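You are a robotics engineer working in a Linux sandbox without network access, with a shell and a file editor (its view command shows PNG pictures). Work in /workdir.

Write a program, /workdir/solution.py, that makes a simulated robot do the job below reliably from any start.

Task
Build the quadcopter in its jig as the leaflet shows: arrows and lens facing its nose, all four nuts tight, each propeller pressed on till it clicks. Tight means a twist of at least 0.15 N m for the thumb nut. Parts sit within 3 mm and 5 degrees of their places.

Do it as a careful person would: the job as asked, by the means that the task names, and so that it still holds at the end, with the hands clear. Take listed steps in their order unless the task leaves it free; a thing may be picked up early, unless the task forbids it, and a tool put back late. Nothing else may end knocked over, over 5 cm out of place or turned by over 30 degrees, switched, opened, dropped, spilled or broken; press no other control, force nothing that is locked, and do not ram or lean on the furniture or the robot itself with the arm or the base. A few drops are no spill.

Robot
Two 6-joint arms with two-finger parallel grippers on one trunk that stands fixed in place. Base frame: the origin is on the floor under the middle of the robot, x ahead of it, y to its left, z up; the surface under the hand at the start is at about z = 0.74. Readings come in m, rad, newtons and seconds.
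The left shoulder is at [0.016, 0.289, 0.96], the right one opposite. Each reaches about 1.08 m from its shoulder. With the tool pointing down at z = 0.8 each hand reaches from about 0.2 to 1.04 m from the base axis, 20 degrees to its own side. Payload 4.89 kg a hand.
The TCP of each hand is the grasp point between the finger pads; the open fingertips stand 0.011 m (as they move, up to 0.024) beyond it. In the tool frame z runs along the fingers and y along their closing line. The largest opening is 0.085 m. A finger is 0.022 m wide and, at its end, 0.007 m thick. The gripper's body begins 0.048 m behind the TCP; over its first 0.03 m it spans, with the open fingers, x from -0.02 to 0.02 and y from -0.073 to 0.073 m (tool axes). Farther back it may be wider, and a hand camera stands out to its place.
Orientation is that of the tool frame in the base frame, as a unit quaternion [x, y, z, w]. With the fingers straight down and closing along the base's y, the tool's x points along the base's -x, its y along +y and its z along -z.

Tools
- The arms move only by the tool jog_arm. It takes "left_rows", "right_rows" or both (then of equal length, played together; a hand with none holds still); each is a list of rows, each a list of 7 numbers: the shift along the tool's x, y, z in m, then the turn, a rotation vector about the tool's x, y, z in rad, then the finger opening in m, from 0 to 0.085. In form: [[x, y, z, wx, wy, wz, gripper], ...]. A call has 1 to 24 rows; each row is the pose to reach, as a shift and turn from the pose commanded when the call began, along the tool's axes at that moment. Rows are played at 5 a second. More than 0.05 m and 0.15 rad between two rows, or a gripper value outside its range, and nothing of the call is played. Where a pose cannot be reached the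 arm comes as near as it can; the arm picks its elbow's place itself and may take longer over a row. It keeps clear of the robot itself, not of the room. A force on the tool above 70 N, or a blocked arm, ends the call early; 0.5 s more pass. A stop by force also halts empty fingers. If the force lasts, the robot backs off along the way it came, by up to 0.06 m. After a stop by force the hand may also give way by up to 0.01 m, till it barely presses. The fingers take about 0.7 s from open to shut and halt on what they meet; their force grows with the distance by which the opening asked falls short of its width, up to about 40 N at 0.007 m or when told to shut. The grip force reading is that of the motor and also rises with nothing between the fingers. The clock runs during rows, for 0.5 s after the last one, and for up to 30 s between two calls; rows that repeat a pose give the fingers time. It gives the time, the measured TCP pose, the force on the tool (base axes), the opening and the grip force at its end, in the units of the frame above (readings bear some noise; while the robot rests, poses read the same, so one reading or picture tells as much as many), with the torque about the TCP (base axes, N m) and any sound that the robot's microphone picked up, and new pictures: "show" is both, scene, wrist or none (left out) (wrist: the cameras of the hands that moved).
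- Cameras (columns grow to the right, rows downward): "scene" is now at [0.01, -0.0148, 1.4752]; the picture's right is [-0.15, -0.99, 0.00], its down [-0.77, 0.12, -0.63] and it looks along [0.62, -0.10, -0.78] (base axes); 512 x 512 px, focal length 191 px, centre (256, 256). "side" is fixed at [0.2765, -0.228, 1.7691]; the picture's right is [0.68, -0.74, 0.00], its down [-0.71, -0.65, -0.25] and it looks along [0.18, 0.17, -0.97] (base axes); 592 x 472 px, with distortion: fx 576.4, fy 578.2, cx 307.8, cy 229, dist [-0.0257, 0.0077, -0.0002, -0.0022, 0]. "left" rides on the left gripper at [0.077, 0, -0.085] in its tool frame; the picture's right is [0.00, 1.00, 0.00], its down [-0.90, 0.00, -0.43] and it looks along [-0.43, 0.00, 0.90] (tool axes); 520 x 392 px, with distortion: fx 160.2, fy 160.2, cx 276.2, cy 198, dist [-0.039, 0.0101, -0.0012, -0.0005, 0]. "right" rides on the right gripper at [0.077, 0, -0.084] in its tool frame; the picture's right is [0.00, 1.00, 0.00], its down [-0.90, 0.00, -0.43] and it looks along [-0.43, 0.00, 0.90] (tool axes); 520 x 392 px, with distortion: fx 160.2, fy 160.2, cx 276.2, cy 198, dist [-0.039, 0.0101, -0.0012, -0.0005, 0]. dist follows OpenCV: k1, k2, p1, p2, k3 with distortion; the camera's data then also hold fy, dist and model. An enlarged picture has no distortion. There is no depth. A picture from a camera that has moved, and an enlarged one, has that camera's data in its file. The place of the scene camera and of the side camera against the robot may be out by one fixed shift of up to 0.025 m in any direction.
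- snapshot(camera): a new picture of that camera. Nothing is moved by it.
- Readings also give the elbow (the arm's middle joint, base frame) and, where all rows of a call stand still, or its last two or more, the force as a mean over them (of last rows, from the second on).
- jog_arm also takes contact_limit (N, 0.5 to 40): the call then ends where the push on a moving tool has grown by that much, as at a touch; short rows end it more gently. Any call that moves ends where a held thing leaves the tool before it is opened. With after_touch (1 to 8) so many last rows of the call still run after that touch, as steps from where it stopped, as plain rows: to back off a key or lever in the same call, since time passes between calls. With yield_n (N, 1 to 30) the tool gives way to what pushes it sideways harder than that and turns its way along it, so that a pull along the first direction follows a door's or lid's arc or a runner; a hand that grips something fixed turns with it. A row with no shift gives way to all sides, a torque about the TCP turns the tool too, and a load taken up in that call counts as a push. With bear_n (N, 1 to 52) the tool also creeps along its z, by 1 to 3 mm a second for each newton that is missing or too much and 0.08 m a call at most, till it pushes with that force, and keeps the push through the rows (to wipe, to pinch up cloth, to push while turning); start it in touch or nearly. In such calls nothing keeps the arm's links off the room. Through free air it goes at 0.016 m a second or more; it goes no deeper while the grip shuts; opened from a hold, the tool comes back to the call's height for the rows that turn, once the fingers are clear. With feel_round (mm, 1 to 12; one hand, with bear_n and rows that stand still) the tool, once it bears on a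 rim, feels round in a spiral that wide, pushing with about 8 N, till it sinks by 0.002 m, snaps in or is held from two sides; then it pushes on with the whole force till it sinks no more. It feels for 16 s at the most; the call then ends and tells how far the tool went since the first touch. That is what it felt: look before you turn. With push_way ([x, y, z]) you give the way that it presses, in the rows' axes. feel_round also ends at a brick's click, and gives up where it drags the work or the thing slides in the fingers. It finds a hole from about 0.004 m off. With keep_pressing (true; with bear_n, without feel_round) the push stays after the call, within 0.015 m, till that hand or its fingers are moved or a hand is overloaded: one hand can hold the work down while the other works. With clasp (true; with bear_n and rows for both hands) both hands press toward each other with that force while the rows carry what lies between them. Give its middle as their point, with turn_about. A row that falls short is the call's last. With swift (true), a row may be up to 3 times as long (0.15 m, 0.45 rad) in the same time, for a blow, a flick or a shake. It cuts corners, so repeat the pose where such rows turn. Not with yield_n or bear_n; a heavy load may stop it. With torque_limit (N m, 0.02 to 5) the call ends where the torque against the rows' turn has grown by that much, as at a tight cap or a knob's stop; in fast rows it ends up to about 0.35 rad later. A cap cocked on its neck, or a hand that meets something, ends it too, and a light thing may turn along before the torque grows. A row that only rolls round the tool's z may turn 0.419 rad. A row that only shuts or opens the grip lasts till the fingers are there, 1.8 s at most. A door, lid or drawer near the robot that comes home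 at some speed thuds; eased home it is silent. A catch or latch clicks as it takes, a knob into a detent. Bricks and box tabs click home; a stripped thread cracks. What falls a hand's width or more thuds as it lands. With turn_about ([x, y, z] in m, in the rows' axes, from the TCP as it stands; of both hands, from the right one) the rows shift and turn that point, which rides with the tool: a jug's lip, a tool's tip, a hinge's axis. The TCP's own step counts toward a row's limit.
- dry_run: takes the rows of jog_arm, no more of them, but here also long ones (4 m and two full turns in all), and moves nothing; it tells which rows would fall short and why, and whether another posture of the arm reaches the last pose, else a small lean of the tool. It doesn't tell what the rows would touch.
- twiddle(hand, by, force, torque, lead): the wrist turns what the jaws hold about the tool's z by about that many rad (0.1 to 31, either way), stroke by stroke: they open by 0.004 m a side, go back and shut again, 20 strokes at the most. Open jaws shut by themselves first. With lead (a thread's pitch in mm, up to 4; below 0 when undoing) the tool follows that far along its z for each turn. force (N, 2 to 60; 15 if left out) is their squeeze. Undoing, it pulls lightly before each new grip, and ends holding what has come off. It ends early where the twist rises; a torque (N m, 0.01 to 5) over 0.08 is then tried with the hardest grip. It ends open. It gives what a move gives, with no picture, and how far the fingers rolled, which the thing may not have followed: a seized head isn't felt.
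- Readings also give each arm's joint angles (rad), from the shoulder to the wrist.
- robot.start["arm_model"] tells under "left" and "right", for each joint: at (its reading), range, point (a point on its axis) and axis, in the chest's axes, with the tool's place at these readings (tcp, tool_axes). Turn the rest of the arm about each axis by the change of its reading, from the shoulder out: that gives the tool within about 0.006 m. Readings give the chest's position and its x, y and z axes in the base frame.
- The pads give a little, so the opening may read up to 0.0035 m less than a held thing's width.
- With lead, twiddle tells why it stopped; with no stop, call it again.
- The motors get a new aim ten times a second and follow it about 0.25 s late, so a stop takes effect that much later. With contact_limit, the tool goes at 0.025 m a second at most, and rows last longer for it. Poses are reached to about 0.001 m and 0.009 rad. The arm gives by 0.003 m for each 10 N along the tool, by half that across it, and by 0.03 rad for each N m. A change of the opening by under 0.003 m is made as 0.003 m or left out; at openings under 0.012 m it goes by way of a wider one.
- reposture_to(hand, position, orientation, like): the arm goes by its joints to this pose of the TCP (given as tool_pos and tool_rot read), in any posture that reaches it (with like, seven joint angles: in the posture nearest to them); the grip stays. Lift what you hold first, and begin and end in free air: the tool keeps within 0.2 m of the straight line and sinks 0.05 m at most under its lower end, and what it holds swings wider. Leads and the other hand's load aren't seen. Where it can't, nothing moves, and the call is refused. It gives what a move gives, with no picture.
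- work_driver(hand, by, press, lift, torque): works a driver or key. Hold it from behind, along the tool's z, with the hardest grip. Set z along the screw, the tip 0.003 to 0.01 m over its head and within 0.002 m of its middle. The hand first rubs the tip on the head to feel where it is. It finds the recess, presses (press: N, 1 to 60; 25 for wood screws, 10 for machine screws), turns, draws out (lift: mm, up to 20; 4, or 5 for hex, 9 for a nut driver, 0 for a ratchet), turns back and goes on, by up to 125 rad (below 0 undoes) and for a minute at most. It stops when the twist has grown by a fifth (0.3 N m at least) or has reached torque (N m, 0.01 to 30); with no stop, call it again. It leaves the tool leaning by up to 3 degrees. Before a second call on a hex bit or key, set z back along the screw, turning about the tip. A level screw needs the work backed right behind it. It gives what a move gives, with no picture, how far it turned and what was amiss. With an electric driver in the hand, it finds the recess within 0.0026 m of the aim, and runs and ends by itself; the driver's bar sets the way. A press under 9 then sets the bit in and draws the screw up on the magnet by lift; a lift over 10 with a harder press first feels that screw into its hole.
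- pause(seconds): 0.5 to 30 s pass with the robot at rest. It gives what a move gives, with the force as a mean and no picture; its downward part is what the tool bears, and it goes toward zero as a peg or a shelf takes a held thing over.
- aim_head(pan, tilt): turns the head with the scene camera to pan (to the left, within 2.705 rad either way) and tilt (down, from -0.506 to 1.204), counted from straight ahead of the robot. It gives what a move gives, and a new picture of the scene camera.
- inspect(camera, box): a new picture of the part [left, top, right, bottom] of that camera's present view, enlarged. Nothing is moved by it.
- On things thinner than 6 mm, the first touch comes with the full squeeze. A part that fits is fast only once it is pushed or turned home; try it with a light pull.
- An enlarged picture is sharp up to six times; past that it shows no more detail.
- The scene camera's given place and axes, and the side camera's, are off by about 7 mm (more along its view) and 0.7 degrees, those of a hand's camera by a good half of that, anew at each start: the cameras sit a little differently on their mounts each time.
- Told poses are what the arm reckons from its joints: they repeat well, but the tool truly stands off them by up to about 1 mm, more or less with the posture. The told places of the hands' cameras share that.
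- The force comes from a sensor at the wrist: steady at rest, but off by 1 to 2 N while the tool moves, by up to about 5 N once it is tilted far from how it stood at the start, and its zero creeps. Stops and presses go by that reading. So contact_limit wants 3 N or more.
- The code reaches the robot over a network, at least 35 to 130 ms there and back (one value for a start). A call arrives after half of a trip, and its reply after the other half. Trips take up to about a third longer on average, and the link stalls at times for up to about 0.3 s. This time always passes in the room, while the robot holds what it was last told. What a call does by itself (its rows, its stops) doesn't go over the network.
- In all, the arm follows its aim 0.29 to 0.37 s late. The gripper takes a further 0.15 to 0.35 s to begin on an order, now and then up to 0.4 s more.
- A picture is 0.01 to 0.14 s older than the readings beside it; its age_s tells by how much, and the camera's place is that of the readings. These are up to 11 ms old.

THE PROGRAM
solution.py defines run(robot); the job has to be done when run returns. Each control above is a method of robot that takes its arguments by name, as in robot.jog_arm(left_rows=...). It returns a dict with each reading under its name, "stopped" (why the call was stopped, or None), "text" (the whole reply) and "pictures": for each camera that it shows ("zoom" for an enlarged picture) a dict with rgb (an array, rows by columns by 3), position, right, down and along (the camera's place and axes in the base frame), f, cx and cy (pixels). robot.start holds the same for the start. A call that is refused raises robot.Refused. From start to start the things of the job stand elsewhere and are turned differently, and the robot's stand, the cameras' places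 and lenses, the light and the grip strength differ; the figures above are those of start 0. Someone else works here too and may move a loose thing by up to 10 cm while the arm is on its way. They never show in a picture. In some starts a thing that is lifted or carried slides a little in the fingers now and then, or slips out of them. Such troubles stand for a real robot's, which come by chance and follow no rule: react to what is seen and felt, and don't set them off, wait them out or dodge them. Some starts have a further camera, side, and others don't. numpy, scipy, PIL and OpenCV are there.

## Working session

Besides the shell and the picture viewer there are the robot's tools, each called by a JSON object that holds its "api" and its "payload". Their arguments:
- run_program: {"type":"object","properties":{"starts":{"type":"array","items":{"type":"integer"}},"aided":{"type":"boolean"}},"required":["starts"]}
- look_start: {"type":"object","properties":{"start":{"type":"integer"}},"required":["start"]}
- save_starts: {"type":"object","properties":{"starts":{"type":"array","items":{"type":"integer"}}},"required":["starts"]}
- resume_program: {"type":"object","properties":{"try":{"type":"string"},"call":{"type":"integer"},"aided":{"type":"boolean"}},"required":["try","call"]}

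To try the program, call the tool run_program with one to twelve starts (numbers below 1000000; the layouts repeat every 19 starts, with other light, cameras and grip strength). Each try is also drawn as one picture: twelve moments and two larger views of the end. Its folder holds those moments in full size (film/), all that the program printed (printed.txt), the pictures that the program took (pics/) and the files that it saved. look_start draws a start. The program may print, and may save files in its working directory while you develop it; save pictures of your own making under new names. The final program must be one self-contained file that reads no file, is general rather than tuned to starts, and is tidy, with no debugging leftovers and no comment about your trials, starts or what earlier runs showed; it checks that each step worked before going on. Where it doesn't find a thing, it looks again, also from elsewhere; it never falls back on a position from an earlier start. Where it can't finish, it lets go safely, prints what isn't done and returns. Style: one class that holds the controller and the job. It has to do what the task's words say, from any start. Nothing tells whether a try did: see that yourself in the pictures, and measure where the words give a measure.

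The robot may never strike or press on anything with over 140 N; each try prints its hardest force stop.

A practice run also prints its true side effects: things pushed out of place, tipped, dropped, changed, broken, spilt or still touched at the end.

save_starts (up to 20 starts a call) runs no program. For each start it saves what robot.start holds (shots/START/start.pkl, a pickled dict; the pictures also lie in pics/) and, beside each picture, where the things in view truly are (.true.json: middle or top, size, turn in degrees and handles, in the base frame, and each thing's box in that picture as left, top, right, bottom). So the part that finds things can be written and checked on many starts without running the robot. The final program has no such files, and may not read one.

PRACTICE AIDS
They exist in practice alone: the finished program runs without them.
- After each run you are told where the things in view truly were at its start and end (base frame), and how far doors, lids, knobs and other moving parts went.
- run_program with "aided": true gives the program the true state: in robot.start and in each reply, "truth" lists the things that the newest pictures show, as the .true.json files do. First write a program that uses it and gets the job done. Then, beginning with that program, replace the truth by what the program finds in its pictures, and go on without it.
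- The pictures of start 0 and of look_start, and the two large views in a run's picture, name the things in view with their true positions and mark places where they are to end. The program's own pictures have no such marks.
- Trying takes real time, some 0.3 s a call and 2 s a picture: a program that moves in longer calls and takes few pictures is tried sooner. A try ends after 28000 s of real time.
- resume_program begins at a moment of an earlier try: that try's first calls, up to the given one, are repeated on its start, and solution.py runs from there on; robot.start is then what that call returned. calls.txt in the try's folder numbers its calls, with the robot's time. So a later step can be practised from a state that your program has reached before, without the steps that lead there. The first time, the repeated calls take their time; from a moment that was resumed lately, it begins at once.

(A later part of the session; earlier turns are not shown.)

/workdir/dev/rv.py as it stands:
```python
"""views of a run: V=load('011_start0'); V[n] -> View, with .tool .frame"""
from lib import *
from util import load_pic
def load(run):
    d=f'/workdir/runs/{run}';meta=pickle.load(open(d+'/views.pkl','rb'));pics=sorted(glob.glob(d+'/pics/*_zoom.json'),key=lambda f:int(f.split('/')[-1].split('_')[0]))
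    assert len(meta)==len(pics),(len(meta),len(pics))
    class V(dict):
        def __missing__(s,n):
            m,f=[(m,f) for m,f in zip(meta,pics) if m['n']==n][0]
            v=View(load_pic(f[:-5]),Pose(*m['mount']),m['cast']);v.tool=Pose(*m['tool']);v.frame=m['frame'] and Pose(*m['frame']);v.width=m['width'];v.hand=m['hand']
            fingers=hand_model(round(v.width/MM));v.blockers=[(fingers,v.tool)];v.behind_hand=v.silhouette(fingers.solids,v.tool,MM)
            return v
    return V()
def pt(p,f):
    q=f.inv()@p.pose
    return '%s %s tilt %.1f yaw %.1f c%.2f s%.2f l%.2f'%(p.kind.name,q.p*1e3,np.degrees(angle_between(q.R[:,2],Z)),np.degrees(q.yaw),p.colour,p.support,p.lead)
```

```bash
cd /workdir && ls && wc -l src/* && cat build.sh && diff -r src old/src_023 && echo same
```

```text
build.sh
dev
old
pics
runs
shots
solution.py
src
start0
view
   327 src/a_geom.py
   281 src/b_vision.py
   310 src/c_kit.py
   358 src/d_bench.py
   861 src/e_job.py
  2137 total
#!/bin/bash
# ./build.sh [final | tweak-file]
cd /workdir
python - "$@" <<'P'
import sys,glob
s='\n\n\n'.join(open(f).read().strip('\n') for f in sorted(glob.glob('src/*.py')))+'\n'
if sys.argv[1:]!=['final']:
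    s+=open('dev/trace.py').read()+''.join(open(f).read() for f in sys.argv[1:])
open('solution.py','w').write(s);compile(s,'solution.py','exec');print(len(s.split('\n')),'lines')
P
same
```

```bash
cd /workdir && grep -n "def " src/e_job* | cut -c1-140
```

```text
15:def find_mat(view):
29:    def __init__(self, robot):
43:    def call(self, control, **arguments):
49:    def pose_of(self, name):
54:    def tool(self):
58:    def width(self):
61:    def rows(self, poses):
71:    def anchor(self):
76:    def play(self, poses, **options):
100:    def move(self, goal, step=0.045, hold=0, **options):
103:    def shift(self, way, step=0.045, hold=0, **options):
106:    def set_fingers(self, opening):
110:    def settle(self, goal):
122:    def cruise_level(self):
125:    def route(self, start, goal):
144:    def travel(self, goal, hold=1):
147:    def in_reach(self, goals):
156:    def rise(self):
163:    def park(self):
166:    def use(self, hand):
173:    def things(self, without=None):
180:    def planner(self, without=None):
184:    def look(self, point, half):
197:    def look_at(self, part):
212:    def stand_to_see(self, point, distance, lean, heading):
225:    def find_frame(self, guess):
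239:    def calibrate(self, guess):
266:    def set_up(self):
278:    def sweep(self):
292:    def survey(self):
298:    def look_round(self, point):
304:    def spot(self, view, keep=None):
323:    def needed(self, kind):
326:    def ranked(self, kind):
331:    def patches(self, view, family, tried):
341:    def identify(self, place, kinds):
352:    def floors(self, kind, place):
363:    def free_sites(self, part):
368:    def plans(self, part, seat):
375:    def plan(self, part, seat):
385:    def grounded(self, part, view):
392:    def relocate(self, part, views):
405:    def measure(self, part, seat):
429:    def approach(self, pick, opening):
439:    def pinch(self, tool, opening, width):
446:    def grip(self, part, plan):
456:    def measure_load(self, lifted=True):
490:    def unload(self):
497:    def let_go(self):
503:    def set_down(self, target):
512:    def put_aside(self):
527:    def load_height(self):
531:    def lower(self, seat):
541:    def work_down(self, seat, spiral):
553:    def insert(self, seat):
557:        def hover(height=HOVER):
581:    def measure_shaft(self, seat):
591:    def screw_down(self, seat):
606:    def press_home(self, seat):
622:    def fasten(self, seat, part):
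637:    def accept(self, seat, part, share):
647:    def stack(self):
652:    def measure_work(self, arms):
663:        def best_fit(model, guesses, blockers, shift, twist):
682:    def handiest(self, point, yaw, opening):
691:    def push_frame(self, strayed):
702:    def square_up(self):
723:    def hand_for(self, part):
728:    def in_the_way(self, seat):
743:    def choose(self, seat):
755:    def advance(self, seat):
775:    def carry(self, part, plan, seat=None):
789:    def clear_round(self, point, radius, without=None):
801:    def make_room(self, part):
810:    def recover(self):
821:    def retry(self, step, attempts, done=lambda: True):
837:    def finish(self):
846:    def build(self):
860:def run(robot):
```

```bash
cd /workdir && sed -n 520,862p src/e_job.py
```

```text
        for _, target in sorted(options, key=lambda option: option[0]):
            if target and self.in_reach([target @ grasp]):
                return self.set_down(target)
        raise Setback(f"there is no room for the {part.kind.name}")

    # ------------------------------------------------------------ fitting a part

    def load_height(self):
        """How far over the frame the held part is, in mm."""
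        return (self.hand.frame.inv() @ self.tool @ self.hand.load.held).p[2] / MM

    def lower(self, seat):
        """Lowers the held part till it bears, slowly where it may meet something. Returns its height."""
        height = top = self.load_height()
        poses = []
        while height > seat.rest - 2:
            height -= 1.5 if min(abs(height - seat.entry - 1), abs(height - seat.rest)) < 5 else 4
            poses.append(self.hand.aim.shifted(Z * (height - top) * MM))
        self.play(poses, contact_limit=7)
        return self.load_height()

    def work_down(self, seat, spiral):
        """Lowers the held part, feels for the way in if it stays on top, and pushes it on if it binds."""
        height = self.lower(seat)
        if height > seat.inside:
            self.play([self.hand.aim] * 2, bear_n=9, feel_round=spiral)
            height = self.lower(seat)
        for force in (9, 12, 15):
            if seat.rest + 2 < height < seat.inside:
                self.play([self.hand.aim] * 5, bear_n=force)
                height = self.lower(seat)
        return height

    def insert(self, seat):
        """Brings the held part down onto its posts, pins, shaft or cradle. Tells whether it went all the way."""
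        load = self.hand.load

        def hover(height=HOVER):
            return Pose(self.hand.frame(seat.pose_at(height).p), load.plan.target.R) @ load.held.inv()

        if seat.carrier:
            self.travel(hover() @ Pose([-0.008, 0.026, -0.008]))
            self.measure_shaft(seat)
            self.move(hover().backed(0.008))
        self.travel(hover())
        for spiral in (2, 3, 4):
            if not self.measure_load() or load.held.R[2, 2] > -0.98:
                raise Setback(f"the {seat.name} has shifted in the fingers")
            self.settle(hover())
            height = self.work_down(seat, spiral)
            if height < seat.inside:
                if seat.kind is CAMERA:
                    # A push on the cradle lifts the frame's tail: draw it clear of the rear stops and let it down.
                    self.settle(hover(max(height, seat.rest)).shifted(self.hand.frame.R[:, 0] * MM))
                if seat.carrier and self.measure_load():
                    pose = self.tool @ load.held
                    self.move(self.hand.aim.turned(Z * wrap(load.plan.target.yaw - pose.yaw), pose.p))
                return height < seat.rest + 2.6
            self.shift(Z * (HOVER - height) * MM, 0.006, hold=1)
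        raise Setback(f"the {seat.name} does not go in")

    def measure_shaft(self, seat):
        """Moves a propeller's seat to where a picture shows its motor."""
        frame, motor = self.hand.frame, np.array([MOTOR, 0, 20]) * MM
        view = self.look((frame @ seat.carrier.pose)(motor), 0.03)
        view.block(seat.kind.model, self.tool @ self.hand.load.held)
        arm, support = fit_edges(ARM.model, frame @ seat.carrier.pose, [view], (2, 1.5, 1, 0.6, 0.4),
                                 leeway([MM, MM, 0.05 * MM], [0.0005, 0.0005, 0.02]))
        if support > 0.2:
            seat.x, seat.y, _ = (frame.inv() @ arm)(motor) / MM

    def screw_down(self, seat):
        """Turns the held nut, with the fingers kept level with its knob. Tells whether it came tight."""
        hand = self.hand
        self.unload()
        for _ in range(6):
            reply = self.call("twiddle", hand=hand.name, by=31, force=20, torque=NUT_TORQUE, lead=NUT_PITCH)
            stopped, hand.aim, hand.opening = reply["stopped"], self.tool, self.width
            if stopped:
                break
            too_high = self.tool.p[2] - hand.frame.p[2] - (reach(self.width / MM) + seat.height + 6) * MM
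            if too_high > 1.5 * MM:
                self.shift(-Z * too_high, 1.5 * MM, hold=1, contact_limit=5)
        self.move(hand.aim.backed(STANDOFF), 0.012, hold=1)
        return "torque asked for" in (stopped or "")

    def press_home(self, seat):
        """Pushes on a propeller's hub with the shut fingers. Tells whether it clicked."""
        hand, clicks = self.hand, self.clicks
        over = pointing_down(hand.frame(seat.pose_at(seat.height + 26 + reach(0)).p), hand.heading(hand.aim))
        self.travel(over.backed(0.02))
        self.set_fingers(0)
        self.settle(over)
        if self.shift(-Z * 0.014, 1.5 * MM, contact_limit=5):
            for force in (15, 25, 35, 45):
                self.play([hand.aim] * 6, bear_n=force)
                if self.clicks > clicks:
                    break
        self.move(over.backed(0.03), 0.01, hold=2)
        self.set_fingers(0.04)
        return self.clicks > clicks

    def fasten(self, seat, part):
        """Leaves a part in its seat, screwed or pressed home if it needs that, and checks it by a picture."""
        if seat.kind is NUT:
            seat.fast = self.screw_down(seat)
        elif self.hand.load:
            self.let_go()
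        if seat.carrier:
            seat.fast |= self.press_home(seat)
        model, part.pose = part.kind.model, upright(self.hand.frame(seat.pose_at(seat.height).p), part.pose.yaw)
        views = [self.look_at(part)]
        part.pose, part.support = fit_edges(model, part.pose, views, (2, 1.5, 1, 0.6, 0.4),
                                            leeway([2 * MM, 2 * MM, 0.02 * MM], [0.0005, 0.0005, 0.05]))
        part.colour = colour_fit(model, part.pose, views)
        self.accept(seat, part, 0.6)

    def accept(self, seat, part, share):
        """Counts a part as fitted if it was measured to be home."""
        pose = self.hand.frame.inv() @ part.pose
        if part.likely and seat.holds(pose, share):
            self.loose.remove(part)
            seat.pose = upright(np.r_[pose.p[:2], seat.height * MM], pose.yaw)
        return seat.pose is not None

    # ------------------------------------------------------------ keeping the work in its jig

    def stack(self):
        """One model of the frame and of what is fitted on it, but for the arms and propellers."""
        return joined([(BARE_FRAME, Pose())] + [(seat.kind.model, seat.pose_at(seat.height)) for seat in self.seats
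                                               if seat.pose and seat.kind not in (ARM, *PROPELLERS)])

    def measure_work(self, arms):
        """Measures these arms anew from above. Returns how far the frame has strayed from its place.

        A frame that leans rides on the stops of its higher side, and counts as strayed to that side.
        """
        hand, home, stack = self.hand, self.hand.frame, self.stack()
        hand.opening = WIDE_OPEN
        self.travel(hand.viewpoint(home(Z * 0.01), 0.25, 0.08, 0), hold=2)
        view = self.look(home(Z * 0.02), 0.12)
        fingers = view.blockers

        def best_fit(model, guesses, blockers, shift, twist):
            view.blockers = fingers + blockers
            stiffness = leeway([shift, shift, 0.1 * MM], [0.001, 0.001, twist])
            fits = dict(fit_edges(model, guess, [view], (2, 1.5, 1, 0.6, 0.4), stiffness) for guess in guesses)
            return max(fits, key=lambda pose: fits[pose] + 0.25 * colour_fit(model, pose, [view])
                       - 0.5 * abs(wrap(pose.yaw - guesses[0].yaw)))

        guesses = [home.shifted([x, y, 0]) for x, y in itertools.product((0, -0.004, 0.004, -0.008, 0.008), repeat=2)]
        frame = best_fit(stack, guesses, [(ARM.model, home @ arm.pose) for arm in arms], 2 * MM, 0.02)
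        leaning, _ = fit_edges(stack, frame, [view], (2, 1.5, 1, 0.6, 0.4), leeway(2 * MM, [0.03, 0.03, 0.02]))
        for arm in arms:
            hubs = [(Model(seat.kind.model.solids[:2]), upright(np.array([MOTOR, 0, seat.height]) * MM))
                    for seat in self.seats if seat.carrier is arm and seat.pose]
            model = joined([(ARM.model, Pose())] + hubs)
            guesses = [frame @ arm.pose_at(0) @ upright(yaw=yaw) for yaw in (0, -0.05, 0.05, -0.1, 0.1)]
            arm.pose = home.inv() @ best_fit(model, guesses, [(stack, frame)], 0.4 * MM, 0.04)
        lean = (home.inv() @ leaning).R[:2, 2]
        return home.inv()(frame.p)[:2] - 0.004 * np.sign(lean) * (np.abs(lean) > 0.02)

    def handiest(self, point, yaw, opening):
        """The better of the two ways to bring the fingers down at a point."""
        tools = [pointing_down(point + Z * reach(opening / MM) * MM, yaw + half) for half in around(2)]
        costs = self.planner().cost(tools, opening)
        if costs.min() >= 100:
            self.clear_round(point, 0.05)
            raise Setback("there is no room for the fingers")
        return tools[np.argmin(costs)]

    def push_frame(self, strayed):
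        """Pushes the frame back to the far stops of its jig, so that it drops between them."""
        home, points, axis = self.hand.frame, self.stack().points, np.argmax(np.abs(strayed))
        outward, way = np.eye(3)[axis] * np.sign(strayed[axis]), abs(strayed[axis]) + 0.006
        edge = (points @ outward)[np.abs(points[:, 1 - axis]) < 0.009].max()
        tool = self.handiest(home(outward * (edge + way + 0.010) - Z * 0.004), home.yaw + axis * np.pi / 2, 0.0)
        self.approach(tool, 0.0)
        self.shift(-home.R @ outward * way, MM, hold=1, contact_limit=6)
        self.move(tool, 0.003)
        self.move(tool.backed(STANDOFF), 0.012)

    def square_up(self):
        """Keeps the frame between its stops and each motor over its rest. Tells whether they were seen to be there."""
        arms = [seat for seat in self.seats if seat.kind is ARM and seat.pose]
        for allowed in (1.8 * MM, 2.2 * MM, 2.5 * MM):
            strayed = self.measure_work(arms)
            swings = {arm: abs(arm.pose_at(0).inv()(arm.pose(X * MOTOR * MM))[1]) for arm in arms}
            if np.abs(strayed).max() < allowed and max(swings.values(), default=0) < allowed:
                return True
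            try:
                if np.abs(strayed).max() >= allowed:
                    self.push_frame(strayed)
                    continue
                for arm in (arm for arm in arms if swings[arm] >= allowed):
                    home, opening = self.hand.frame @ arm.pose_at(0), 0.040 + 2 * swings[arm]
                    self.pinch(self.handiest(home([MOTOR * MM, 0, 0.012]), home.yaw, opening), opening, 0.025)
            except Setback:
                self.recover()
        return False

    # ------------------------------------------------------------ the job

    def hand_for(self, part):
        y = part.middle[1] + 0.06 * self.hand.side
        near, far = self.hands[::-1] if y > 0 else self.hands
        return far if part.tries % 3 == 2 and abs(y) < 0.2 else near

    def in_the_way(self, seat):
        """The loose parts that lie where this seat's part or a later one of its kind is to go, or else the fingers."""
        frame = self.hand.frame
        outlines = [cv2.convexHull((frame @ other.pose_at(0))(other.kind.model.corners)[:, :2].astype(np.float32))
                    for other in self.seats if other.kind is seat.kind and not other.pose]
        harmless = frame.p[2] + (seat.height - 20) * MM
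        parts = [part for part in self.loose
                 if any(z > harmless and cv2.pointPolygonTest(outline, (x, y), True) > -0.012
                        for outline in outlines for x, y, z in part.pose(part.kind.model.corners)[::3].tolist())]
        home = frame @ seat.pose_at(seat.height)
        if parts or self.planner().to_seat(Part(seat.kind, home), home):
            return parts
        gaps = {part: np.linalg.norm(part.middle - home(np.array(seat.kind.tips[0]) * MM)) for part in self.loose}
        return [part for part, gap in gaps.items() if gap == min(gaps.values()) < 0.07]

    def choose(self, seat):
        """The part to move next for a seat: one that is in its way, or the handiest of its kind."""
        if blockers := self.in_the_way(seat):
            return min(blockers, key=lambda part: (part.kind is seat.kind, part.tries))
        if not self.ranked(seat.kind):
            self.survey()
        if not (parts := self.ranked(seat.kind)[:self.needed(seat.kind)]):
            raise Setback(f"no {seat.kind.name} was found")
        place = (self.hand.frame @ seat.pose_at(0)).p
        return min(parts, key=lambda part: part.tries + 0.5 * (self.hand_for(part) is not self.hand)
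                   + np.linalg.norm(part.middle - place))

    def advance(self, seat):
        """Moves one part: into the seat if it can, else to where it helps most."""
        self.square_up()
        part = self.choose(seat)
        self.use(self.hand_for(part))
        part.tries += 1
        wanted = seat if part.kind is seat.kind else None
        self.measure(part, wanted)
        if wanted and self.accept(seat, part, 1.0):
            return
        plan = self.plan(part, wanted)
        if wanted and seat.carries(self.hand.frame.inv() @ part.pose) and plan and plan.fits:
            if seat.kind is NUT:
                self.grip(part, plan)
            return self.fasten(seat, part)
        if plan:
            self.carry(part, plan, seat)
        else:
            self.make_room(part)

    def carry(self, part, plan, seat=None):
        self.grip(part, plan)
        if self.shift(Z * 0.025, 0.005, contact_limit=15):
            raise Setback(f"the {part.kind.name} is caught")
        if plan.fits:
            seat.fast = False
            if self.insert(seat):
                self.fasten(seat, part)
            else:
                self.let_go()
        else:
            self.set_down(plan.target)
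            part.tries = 0

    def clear_round(self, point, radius, without=None):
        """Moves away the loose part that is nearest to a point. Tells whether there was one to move."""
        gaps = {part: np.linalg.norm(part.middle - point) for part in self.loose if part is not without}
        near = [part for part, gap in gaps.items() if gap < radius + part.kind.model.radius]
        if part := min(near, key=lambda part: gaps[part] + 0.03 * part.tries, default=None):
            part.tries += 1
            self.measure(part, None)
            if plan := self.plan(part, None):
                self.carry(part, plan)
                return True
        return False

    def make_room(self, part):
        """For a part that the fingers cannot get at: moves a neighbour, or turns the part by a pinch."""
        if part.tries % 2 and self.clear_round(part.middle, 0.04, without=part):
            return
        for tool, opening in self.planner(without=part).pinches(part):
            if self.in_reach([tool.backed(STANDOFF), tool]):
                return self.pinch(tool, opening, 0.008)
        raise Setback(f"the {part.kind.name} cannot be reached")

    def recover(self):
        """After a setback: comes clear, empties the hand and looks at what lies about."""
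        place = self.tool.p
        self.hand.missteps += [self.tool, self.tool.backed(-STANDOFF)]
        self.rise()
        if self.hand.load:
            self.put_aside()
        if self.bench and self.bench.seen.any():
            with contextlib.suppress(Setback):
                self.look_round(place)

    def retry(self, step, attempts, done=lambda: True):
        """Repeats a step till it has gone through and the work is done."""
        trouble = None
        for _ in range(attempts):
            try:
                if trouble:
                    self.recover()
                trouble = None
                step()
            except Setback as setback:
                trouble = setback
                print(f"Setback: {setback}")
            if not trouble and done():
                return
        raise trouble or Setback("too many tries")

    def finish(self):
        """Leaves both hands empty and clear of the work."""
        for action in (self.rise, lambda: self.hand.load and self.put_aside(), self.park):
            try:
                action()
            except (Setback, self.robot.Refused):
                self.hand.load = None
                self.set_fingers(self.width + 0.008)

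    def build(self):
        square = False
        try:
            self.set_up()
            for seat in self.seats:
                self.retry(lambda: self.advance(seat), 20, lambda: seat.pose)
            square = self.square_up()
        except (Setback, self.robot.Refused) as trouble:
            print(f"Stopped: {trouble}")
        self.finish()
        undone = [seat.name for seat in self.seats if not seat.pose] + ["squaring it up in the jig"] * (not square)
        print(f"Not done: {', '.join(undone)}" if undone else "The quadcopter is built.")


def run(robot):
    QuadcopterBuilder(robot).build()
```

```bash
cd /workdir && cat dev/t_final.py; cat dev/trace.py | cut -c1-200
```

```text
"""motor offsets (mm, across the arm) from home and from the frame itself, at chosen stages"""
from rv import *
from t_tilt2 import stack_of
import re
def measure(v,k):
    home=v.frame;stack,arms=stack_of(k);fingers=v.blockers;v.blockers=fingers+[(ARM.model,home@a.pose_at(0)) for a in arms]
    fr,_=fit_edges(stack,home,[v],(2,1.5,1,.6,.4,.3),leeway([2*MM,2*MM,.1*MM],[.001,.001,.02]));q=home.inv()@fr
    v.blockers=fingers+[(stack,fr)];H=[];F=[];seats=leaflet_steps()
    for i,a in enumerate(arms):
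        model=joined([(ARM.model,Pose())]+[(Model(s.kind.model.solids[:2]),upright(np.array([MOTOR,0,s.height])*MM)) for s in seats[16+i:17+i] if k>16+i])
        fits=[fit_edges(model,fr@a.pose_at(0)@upright(yaw=y),[v],(2,1.5,1,.6,.4),leeway([.4*MM,.4*MM,.1*MM],[.001,.001,.04])) for y in (0,-.03,.03)]
        p=max(fits,key=lambda f:f[1]+.25*colour_fit(model,f[0],[v]))[0];m=p(X*MOTOR*MM)
        H.append((home@a.pose_at(0)).inv()(m)[1]*1e3);F.append((fr@a.pose_at(0)).inv()(m)[1]*1e3)
    return q,np.array(H),np.array(F)
for run in sys.argv[1:]:
    V=load(run);L=open(f'/workdir/runs/{run}/log.txt').read().split('\n');seats=leaflet_steps();W=[x for x in L if ' WORK ' in x];at={}
    for l in L:
        if ' == ' in l: name=l.split('== ')[1]
        if ' WORK ' in l: at[[s.name for s in seats].index(name)+(l is W[-1])]=int(l.split()[1][1:])
    s=run[-3:]
    for k in (12,20):
        q,H,F=measure(V[at[k]],k);s+=' | yaw %4.1f H %s F %s'%(np.degrees(q.yaw),' '.join('%4.1f'%x for x in H),' '.join('%4.1f'%x for x in F))
    print(s,flush=True)


# ================================================================ development trace
import time as _time, pickle as _pickle, traceback as _tb
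np.set_printoptions(linewidth=200, precision=1, suppress=True)
class _T:
    log = None; B = None; n = 0; views = []; depth = 0
def _say(*a):
    t = _T.B.readings['time_s'] if _T.B else 0
    print('%6.1f c%-4d %s' % (t, _T.n, ' ' * _T.depth + ' '.join(str(x) for x in a)), file=_T.log, flush=True)
def _pp(pose):
    f = _T.B.hand.frame or Pose(); q = f.inv() @ pose
    return '[%.1f %.1f %.1f] tilt %.1f yaw %.1f' % (*(q.p * 1e3), np.degrees(angle_between(q.R[:, 2], Z)), np.degrees(q.yaw))
def _pt(p): return '%s %s c%.2f s%.2f l%.2f' % (p.kind.name, _pp(p.pose), p.colour, p.support, p.lead) if p else 'None'
def _pl(p):
    if not p: return 'None'
    g = p.grasp
    return 'cost %.1f %s w%.0f open %.0f tilt %.0f head %.2f tip %s -> %s tilt %.0f head %.2f' % (p.cost, 'fit' if p.fits else 'MAT', p.grip.width, p.opening * 1e3,
        np.degrees(angle_between(p.pick.R[:, 2], -Z)), _T.B.hand.heading(p.pick), g(Z * reach(p.grip.width) * MM) * 1e3, _pp(p.target), np.degrees(angle_between((p.target @ g).R[:, 2], -Z)), _T.B.hand
def _shot(view, items, tag):
    im = (255 * (view.rgb / 255.) ** .8).astype(np.uint8).copy()
    for model, pose in items:
        for p in np.clip(view.pixels(pose(model.points[model.visible(pose.inv()(view.camera.p))])), -999, 999):
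            cv2.circle(im, (int(round(p[0] * 16)), int(round(p[1] * 16))), 12, (255, 0, 255), -1, cv2.LINE_AA, 4)
    cv2.imwrite('s%04d_%s.jpg' % (view.n, tag.replace(' ', '_')), im[::-1, ::-1, ::-1], [1, 85])
def _wrap(name, after=None, before=None):
    f = getattr(QuadcopterBuilder, name)
    def g(s, *a, **k):
        if before: before(s, *a, **k)
        try: r = f(s, *a, **k)
        except Setback as e:
            if not getattr(e, 'said', 0): _say('!! SETBACK in', name, ':', e); e.said = 1
            raise
        if after: after(s, r, *a, **k)
        return r
    setattr(QuadcopterBuilder, name, g)
def _state(s):
    h = s.hand.name; r = s.readings
    return 'F%s w%.1f g%.0f' % (np.array(r[h + '_force']), s.width * 1e3, r[h + '_gripper_force'])
def _call(s, r, control, **k):
    _T.n += 1
    extra = [l for l in r['text'].split('\n') if l and not l.startswith(('left_', 'right_', 'time', 'chest', 'head', 'truth', 'every row')) and 'joints allow a turn' not in l]
    extra = [l.replace('the force on the tool changed by as much as was asked; the commanded pose now lies on the row\'s line, as far along as the tool got', 'touch') for l in extra]
    opts = {a: b for a, b in k.items() if not a.endswith('rows') and a != 'hand'}
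    if control != 'inspect' and (extra or 'bear_n' in k):
        f = s.hand.frame or Pose()
        _say('   #', control, opts, '|'.join(extra)[:330], 'tip z %.1f' % ((s.tool.p[2] - f.p[2]) * 1e3 - reach(s.width * 1e3)), _state(s))
def _look(s, v, *a):
    v.n = _T.n; _T.last = v
    _T.views.append(dict(n=_T.n, hand=s.hand.name, tool=(s.tool.p, s.tool.R), width=s.width, mount=(s.hand.mount.p, s.hand.mount.R), cast=s.hand.cast,
                         frame=s.hand.frame and (s.hand.frame.p, s.hand.frame.R)))
def _reloc(s, r, part, views):
    _say('  reloc', len(views), _pt(_T.found)); _shot(views[-1], [(part.kind.model, part.pose)], 'loc ' + part.kind.name)
def _load(s, ok, lifted=True):
    L = s.hand.load; v = _T.last; d = _T.held.step_to(L.held)
    _say('  inhand' if lifted else '  gripped', 'd', d[:3] * 1e3, np.degrees(d[3:]), 'own c%.2f s%.2f' % (colour_fit(L.part.kind.model, s.tool @ L.held, [v]),
         fit_edges(L.part.kind.model, s.tool @ L.held, [v], (.4,), leeway(1e-5, 1e-5))[1]), '' if lifted else _state(s))
    _shot(v, [(L.part.kind.model, s.tool @ L.held)], ('held ' if lifted else 'grip ') + L.part.kind.name)
def _exam(s, ok, seat, p, share):
    if share < 1 or ok: _say('  examine', 'OK' if ok else 'DOUBT', _pt(p), 'd', (p.pose.p - (s.hand.frame @ seat.pose_at(seat.height)).p) * 1e3)
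    if share < 1: _shot(_T.last, [(p.kind.model, p.pose)], 'seat ' + p.kind.name)
def _shaft(s, r, seat):
    arm = seat.carrier.pose; d = np.r_[seat.x, seat.y, 0] * MM - arm(X * MOTOR * MM)
    _say('  shaft', '%.1f %.1f' % (seat.x, seat.y), 'moved', d[:2] * 1e3); _shot(_T.last, [(ARM.model, s.hand.frame @ arm.shifted(d * [1, 1, 0]))], 'shaft')
_locate = locate
def locate(*a, **k):
    _T.found = _locate(*a, **k); return _T.found
def _ident(s, p, place, kinds):
    _say('  identify', (place - s.hand.frame.p) * 1e3, _pt(p) if p else 'no: ' + _pt(_T.found))
    _shot(_T.last, [((p or _T.found).kind.model, (p or _T.found).pose)], 'id' if p else 'idno')
def _map(s, *a):
    pal = np.array([(90,140,170),(200,170,120),(128,128,128),(255,0,0),(255,128,0),(255,255,0),(128,255,0),(0,120,40),(0,0,255),(255,255,255),(0,0,0),(190,190,190),(255,0,255)], np.uint8)
    im = pal[s.bench.colours]; im[~s.bench.seen] = 0; im[Obstacles(s.bench, s.things()).maps[..., 0] > s.bench.mat_level + .003] //= 2
    cv2.imwrite('map%04d.png' % _T.n, im[100:850, 100:1200][::-1, ::-1, ::-1])
    _say('parts:', ' '.join(f"{k.name.split()[-1][:3]}:{sum(p.kind is k for p in s.loose)}" for k in dict.fromkeys(x.kind for x in s.seats)))
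_wrap('call', _call); _wrap('look', _look)
_wrap('calibrate', lambda s, r, g: _say('calibrated', s.hand.name, 'mount', s.hand.mount.p * 1e3, 'frame', s.hand.frame.p * 1e3, np.degrees(rotvec(s.hand.frame.R))))
_wrap('set_up', _map); _wrap('survey', _map, lambda s: _say('SURVEY')); _wrap('identify', _ident)
_wrap('advance', None, lambda s, seat: _say('==', seat.name))
_wrap('choose', lambda s, p, seat: _say('  chose', s.hand_for(p).name, _pt(p)))
_wrap('plan', lambda s, p, *a: _say('  plan', _pl(p)))
def _relocfail(s, part, views): _T.rv = views
_wrap('relocate', _reloc, _relocfail)
_wrap('measure_load', _load, lambda s, **k: setattr(_T, 'held', s.hand.load.held))
_wrap('settle', lambda s, r, goal: _say('  settle miss', s.tool.step_to(goal)[:3] * 1e3))
_wrap('lower', lambda s, h, seat: _say('  lowered to %.1f (rest %.1f)' % (h, seat.rest), _state(s)))
_wrap('measure_shaft', _shaft)
def _work(s, strayed, arms):
    sw = [1e3 * a.pose_at(0).inv()(a.pose(X * MOTOR * MM))[1] for a in arms]
    _say('  WORK', s.hand.name[0], strayed[:2] * 1e3, np.array(sw))
    if max(np.abs([*sw, *strayed * 1e3])) > 1.5 or all(x.pose for x in s.seats): _shot(_T.last, [(s.stack(), s.hand.frame.shifted(np.r_[strayed, 0]))] + [(ARM.model, s.hand.frame @ a.pose) for a in ar
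_wrap('measure_work', _work); _wrap('pinch', lambda s, r, *a: _say('  PINCH')); _wrap('push_frame', lambda s, r, *a: _say('  PUSH')); _wrap('handiest')
_wrap('accept', _exam); _wrap('set_down', lambda s, r, t: _say('  set down', _pt(s.loose[-1])))
def _rec(s):
    _say('RECOVER; last located', _pt(_T.found)); _shot(_T.last, [(_T.found.kind.model, _T.found.pose)], 'fail')
_wrap('recover', None, _rec)
for _n in ('play', 'approach', 'carry', 'grip', 'fasten', 'insert', 'make_room', 'stand_to_see', 'put_aside', 'rise'): _wrap(_n)
def run(robot):
    _T.log = open('log.txt', 'w'); t0 = _time.time()
    _T.B = B = QuadcopterBuilder(robot)
    if 'TWEAK' in globals(): TWEAK(B)
    try: B.build()
    except BaseException:
        _say(_tb.format_exc()); print(_tb.format_exc()[-600:])
    finally:
        _say('END real %.0f s' % (_time.time() - t0)); _pickle.dump(_T.views, open('views.pkl', 'wb')); _T.log.close()
```

```bash
cd /workdir && ./build.sh final && python dev/lint.py; cmp solution.py old/final_023.py && echo identical; cat src/a_geom.py
```

```text
2142 lines
unused def run
2142 lines; >120: 0 >130: 0 max 120
identical
"""Builds the trainer quadcopter in its jig, in the order of the leaflet.

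Parts are found by colour and measured by fitting small solid models to the hand
cameras' pictures. Grasps are chosen against a height map of the bench. Lengths
are metres, except in the drawings of the parts, which are in millimetres.
"""
import contextlib
import itertools
from dataclasses import dataclass, field
from functools import cache, cached_property

import cv2
import numpy as np
from scipy.spatial.transform import Rotation

MM = 1e-3
X, Y, Z = np.eye(3)
DOWN = np.diag([-1.0, 1.0, -1.0])


# ---------------------------------------------------------------- poses

def turn(vector):
    return Rotation.from_rotvec(vector).as_matrix()


def rotvec(matrix):
    return Rotation.from_matrix(matrix).as_rotvec()


def unit(vector):
    return vector / np.maximum(np.linalg.norm(vector, axis=-1, keepdims=True), 1e-12)


def angle_between(a, b):
    return float(np.arccos(np.clip(unit(a) @ unit(b), -1, 1)))


def swing(a, b):
    """The shortest turn that takes direction a to direction b."""
    axis = np.cross(a, b)
    if np.linalg.norm(axis) < 1e-9:
        axis = np.cross(a, X if abs(a[0]) < 0.9 else Y)
    return unit(axis) * angle_between(a, b)


def wrap(angle):
    return (angle + np.pi) % (2 * np.pi) - np.pi


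def around(count):
    return np.arange(count) * 2 * np.pi / count


class Pose:
    """A rigid placement: position p and rotation matrix R."""

    def __init__(self, p=(0, 0, 0), R=None):
        self.p = np.array(p, float)
        self.R = np.eye(3) if R is None else np.array(R, float)

    def __matmul__(self, other):
        return Pose(self.p + self.R @ other.p, self.R @ other.R)

    def __call__(self, points):
        return np.asarray(points, float) @ self.R.T + self.p

    def inv(self):
        return Pose(-self.R.T @ self.p, self.R.T)

    def shifted(self, shift):
        return Pose(self.p + shift, self.R)

    def backed(self, distance):
        """Drawn back along its own z."""
        return self.shifted(-distance * self.R[:, 2])

    def turned(self, vector, pivot):
        R = turn(vector)
        return Pose(pivot + R @ (self.p - pivot), R @ self.R)

    def nudged(self, step):
        """Shifted by step[:3] and turned about its own origin by step[3:]."""
        return Pose(self.p + step[:3], turn(step[3:]) @ self.R)

    def step_to(self, other):
        return np.r_[other.p - self.p, rotvec(other.R @ self.R.T)]

    @property
    def yaw(self):
        return float(np.arctan2(self.R[1, 0], self.R[0, 0]))


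def upright(p=(0, 0, 0), yaw=0.0):
    return Pose(p, turn(Z * yaw))


def pointing_down(p, yaw=0.0):
    return Pose(p, turn(Z * yaw) @ DOWN)


# ---------------------------------------------------------------- colours

MAT, WOOD, GREY, RED, ORANGE, YELLOW, LIME, GREEN, BLUE, WHITE, BLACK, PALE, KNOWN = range(13)
NEUTRAL = (GREY, PALE, WHITE, BLACK)
MAT_CHROMA = np.array([-0.16, 0.08])

# From glare to shade each colour follows a trail in the plane (log R/G, log B/G).
TRAILS = [(MAT, 0.05, [(-0.15, 0.08), (-0.24, 0.11)]),
          (WOOD, 0.06, [(0.17, -0.23), (0.31, -0.40)]),
          (GREY, 0.05, [(0.02, 0.0), (0.08, -0.05)]),
          (RED, 0.07, [(0.35, 0.05), (0.8, 0.0), (1.3, -0.2), (1.7, -0.3), (1.1, -0.5), (0.85, -0.38)]),
          (ORANGE, 0.06, [(0.48, -0.35), (0.68, -0.7), (0.8, -1.1), (0.9, -1.7)]),
          (YELLOW, 0.06, [(0.0, -0.25), (0.04, -0.55), (0.26, -1.0), (0.25, -1.7), (0.5, -1.3), (0.43, -0.85)]),
          (LIME, 0.07, [(-0.18, -0.45), (-0.45, -1.0), (-0.6, -1.7)]),
          (GREEN, 0.06, [(-0.13, -0.17), (-0.4, -0.29), (-1.2, -0.6)]),
          (BLUE, 0.06, [(-0.03, 0.27), (-0.3, 0.55), (-0.9, 0.9)])]

# How much a pixel's colour speaks for a paint. Unless named, pale grey counts as grey and any other colour as -1.
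PAINTS = {"red": {RED: 1, ORANGE: 0.3, BLACK: 0},
          "brass": {YELLOW: 1, WHITE: 0.8, ORANGE: 0, LIME: 0, GREEN: 0, BLACK: 0, GREY: -0.5},
          "yellow": {YELLOW: 1, WHITE: 0.3, GREY: -0.5},
          "green": {GREEN: 1, LIME: 0.7, YELLOW: 0.3, BLACK: 0.3, WHITE: -0.5},
          "blue": {BLUE: 1, YELLOW: 0.3, BLACK: 0.3, WHITE: -0.5},
          "lime": {LIME: 1, GREEN: 0.3, WHITE: 0},
          "orange": {ORANGE: 1, RED: 0.5, WHITE: 0, YELLOW: 0, WOOD: -0.2},
          "amber": {YELLOW: 3, ORANGE: 3, WOOD: 2},
          "cream": {WHITE: 3, WOOD: 2, ORANGE: 1, GREY: 0.5},
          "white": {WHITE: 2, GREY: 1.5},
          "grey": {GREY: 1, BLACK: 1, WHITE: 0.3},
          "steel": {GREY: 1, WHITE: 1, BLACK: 1, ORANGE: 1, WOOD: 0, RED: 0.5, MAT: -0.2},
          "lens": {GREY: 4, BLACK: 4, PALE: -0.5, MAT: -2, WOOD: -2, YELLOW: -3},
          "hole": {BLACK: 1.5, GREY: 0.5, MAT: 0.5, WOOD: 0.5, RED: 0.5, ORANGE: 0, YELLOW: 0, GREEN: 0, BLUE: 0},
          "leg": {BLUE: 0.5, BLACK: 0.3, GREY: 0, MAT: -0.2}}
EVIDENCE = {paint: np.float32([{PALE: votes.get(GREY, -1), KNOWN: 0, **votes}.get(colour, -1)
                               for colour in range(KNOWN + 1)]) for paint, votes in PAINTS.items()}
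EVIDENCE_TABLE = np.array(list(EVIDENCE.values()))


def colour_table():
    grid = np.stack(np.meshgrid(*[np.arange(-200, 200) / 100] * 2, indexing="ij"), -1)
    distances = []
    for _, width, trail in TRAILS:
        gaps = []
        for a, b in itertools.pairwise(np.array(trail)):
            along = np.clip((grid - a) @ (b - a) / ((b - a) @ (b - a)), 0, 1)
            gaps.append(np.linalg.norm(grid - a - along[..., None] * (b - a), axis=-1))
        distances.append(np.min(gaps, 0) / width)
    return np.array([colour for colour, _, _ in TRAILS], np.uint8)[np.argmin(distances, 0)]


COLOUR_TABLE = colour_table()


def chroma(rgb):
    logs = np.log(cv2.GaussianBlur(np.asarray(rgb, np.float32), (0, 0), 1.0) + 6)
    return logs[..., ::2] - logs[..., 1:2]


def disc(radius):
    size = 2 * max(1, int(round(radius))) + 1
    return cv2.getStructuringElement(cv2.MORPH_ELLIPSE, (size, size))


def sample(image, pixels):
    pixels = pixels.astype(np.float32)
    return cv2.remap(image, pixels[..., 0], pixels[..., 1], cv2.INTER_LINEAR, borderMode=cv2.BORDER_REPLICATE)


# ---------------------------------------------------------------- solid models

def circle(radius, x=0.0, y=0.0, sides=24):
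    radius = radius * 2 / (1 + np.cos(np.pi / sides))
    return np.stack([x + radius * np.cos(around(sides)), y + radius * np.sin(around(sides))], 1)


def oblong(length, width, x=0.0, y=0.0, corner=0.0):
    points = []
    for k, (sx, sy) in enumerate([(1, 1), (-1, 1), (-1, -1), (1, -1)]):
        a = (k + np.linspace(0, 1, 4 if corner else 1)) * np.pi / 2
        points.append(np.stack([x + sx * (length / 2 - corner) + corner * np.cos(a),
                                y + sy * (width / 2 - corner) + corner * np.sin(a)], 1))
    return np.concatenate(points)


def mirrored(*half):
    """An outline that is symmetric about x, from its points (x, half width)."""
    return np.array([(x, -y) for x, y in half] + [(x, y) for x, y in half[::-1] if y], float)


def arrow(tail, neck, tip, shaft, head):
    return mirrored((tail, shaft / 2), (neck, shaft / 2), (neck, head / 2), (tip, 0))


class Solid:
    """A convex prism or frustum between two heights. With z0 == z1 it is a flat mark.

    edges names those that are fitted to pictures: t(op), s(ides), b(ottom).
    """

    def __init__(self, outline, z0, z1, paint, top=None, place=None, edges="tsb"):
        self.outline, self.place = outline, place or Pose()
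        self.moved = lambda pose: Solid(outline, z0, z1, paint, top, pose @ self.place, edges)
        self.low = self.place(np.c_[outline, np.full(len(outline), z0)] * MM)
        self.high = self.place(np.c_[outline if top is None else top, np.full(len(outline), z1)] * MM)
        self.axis = self.place.R[:, 2]
        self.paint, self.edges, self.flat = paint, edges, z0 == z1
        self.corners = self.high if self.flat else np.concatenate([self.low, self.high])
        if not self.flat:
            self.sides = unit(np.cross(np.roll(self.low, -1, 0) - self.low, self.high - self.low))
            self.normals = np.concatenate([self.sides, [self.axis, -self.axis]])
            self.levels = np.einsum("ij,ij->i", self.normals, np.concatenate([self.low, self.high[:1], self.low[:1]]))

    def segments(self):
        """Start, end and the normals of the two faces that meet, for each edge."""
        up = np.tile(self.axis, (len(self.high), 1))
        if self.flat:
            return [(self.high, np.roll(self.high, -1, 0), up, up)]
        rings = {"t": (self.high, np.roll(self.high, -1, 0), up, self.sides),
                 "b": (self.low, np.roll(self.low, -1, 0), -up, self.sides),
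                 "s": (self.low, self.high, np.roll(self.sides, 1, 0), self.sides)}
        return [rings[key] for key in self.edges]

    def triangles(self):
        low, high = self.low, self.high
        low2, high2 = np.roll(low, -1, 0), np.roll(high, -1, 0)
        floor, roof = (np.broadcast_to(ring.mean(0), ring.shape) for ring in (low, high))
        faces = [(roof, high, high2), (floor, low2, low), (low, low2, high), (high, low2, high2)]
        return np.concatenate([np.stack(face, 1) for face in faces])

    def covers(self, points):
        """Indices of the points that lie on this flat mark."""
        near = np.flatnonzero(np.abs((points - self.high[0]) @ self.axis) < 0.4 * MM)
        outline = self.outline.astype(np.float32)
        return [k for k, (x, y, _) in zip(near, self.place.inv()(points[near]) / MM)
                if cv2.pointPolygonTest(outline, (x, y), False) > 0]

    def hides(self, points, eye):
        """Which points have this solid between them and the eye."""
        start = points @ self.normals.T - self.levels + 0.08 * MM
        rate = (eye - points) @ self.normals.T
        rate = np.where(np.abs(rate) < 1e-9, 1e-9, rate)
        cut = -start / rate
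        enter = np.maximum(np.where(rate < 0, cut, 0).max(1), 0)
        return enter < np.where(rate > 0, cut, 1).min(1)


class Model:
    """A set of solids, with sample points along the edges that a picture may show."""

    def __init__(self, solids, spacing=1.0):
        self.solids = solids
        self.bodies = [s for s in solids if not s.flat]
        self.corners = np.concatenate([s.corners for s in solids])
        self.centre = (self.corners.min(0) + self.corners.max(0)) / 2
        self.radius = np.linalg.norm(self.corners - self.centre, axis=1).max()
        rows = []
        for solid in solids:
            for a, b, n1, n2 in solid.segments():
                counts = np.maximum(1, np.round(np.linalg.norm(b - a, axis=1) / (spacing * MM))).astype(int)
                edge = np.repeat(np.arange(len(a)), counts)
                along = np.concatenate([(np.arange(n) + 0.5) / n for n in counts])[:, None]
                sharp = (np.einsum("ij,ij->i", n1, n2) < 0.75) | solid.flat
                rows.append((a[edge] + along * (b - a)[edge], unit(b - a)[edge], n1[edge], n2[edge], sharp[edge]))
        self.points, self.tangents, self.n1, self.n2, self.sharp = (np.concatenate(c) for c in zip(*rows))

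    def hidden(self, points, eye):
        covered = np.zeros(len(points), bool)
        for solid in self.bodies:
            covered |= solid.hides(points, eye)
        return covered

    def visible(self, eye):
        """Indices of the edge samples seen from a point in the model's frame."""
        sight = unit(eye - self.points)
        a, b = np.einsum("ij,ij->i", sight, self.n1), np.einsum("ij,ij->i", sight, self.n2)
        seen = np.flatnonzero(np.where(self.sharp, np.maximum(a, b) > 0.1, a * b < 0))
        return seen[~self.hidden(self.points[seen], eye)]

    def scatter(self, count):
        """Evenly spread points of the surface, with normals, paints and the area that each stands for."""
        faces = [solid.triangles() for solid in self.bodies]
        paints = np.repeat([list(PAINTS).index(solid.paint) for solid in self.bodies], [len(f) for f in faces])
        a, b, c = np.concatenate(faces).transpose(1, 0, 2)
        normals = np.cross(b - a, c - a)
        total = np.cumsum(np.linalg.norm(normals, axis=1)) / 2
        k = np.arange(count)
        face = np.searchsorted(total, (k + 0.5) / count * total[-1])
        u, v = np.sqrt(k * 0.7548777 % 1)[:, None], (k * 0.5698403 % 1)[:, None]
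        points = a[face] * (1 - u) + u * (b[face] * (1 - v) + c[face] * v)
        paints = paints[face]
        for mark in self.solids:
            if mark.flat:
                paints[mark.covers(points)] = list(PAINTS).index(mark.paint)
        return points, unit(normals[face]), paints, total[-1] / count

    @cached_property
    def fine_points(self):
        return self.scatter(8000)

    @cached_property
    def skin(self):
        return Skin(self)


def joined(things):
    """One model of several, each given with its pose."""
    return Model([solid.moved(pose) for model, pose in things for solid in model.solids], 1.5)


class Skin:
    """Painted points of a model's surface, and which of them show from each direction."""

    def __init__(self, model):
        points, normals, paints, self.area = model.scatter(900)
        k = np.arange(100) + 0.5
        rise = 1 - k / 50
        self.directions = np.c_[np.sqrt(1 - rise ** 2)[:, None] * np.c_[np.cos(2.4 * k), np.sin(2.4 * k)], rise]
        outside = points + 0.2 * MM * normals
        facing = self.directions @ normals.T > 0
        shows = ~np.array([model.hidden(outside, model.centre + d) for d in self.directions])
        keep = (shows & facing).sum(0) > 8
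        self.shows = (shows | ~facing)[:, keep]
        self.points, self.normals = (points[keep] - model.centre).astype(np.float32), normals[keep].astype(np.float32)
        self.paints, self.paint = np.unique(paints[keep], return_inverse=True)
```

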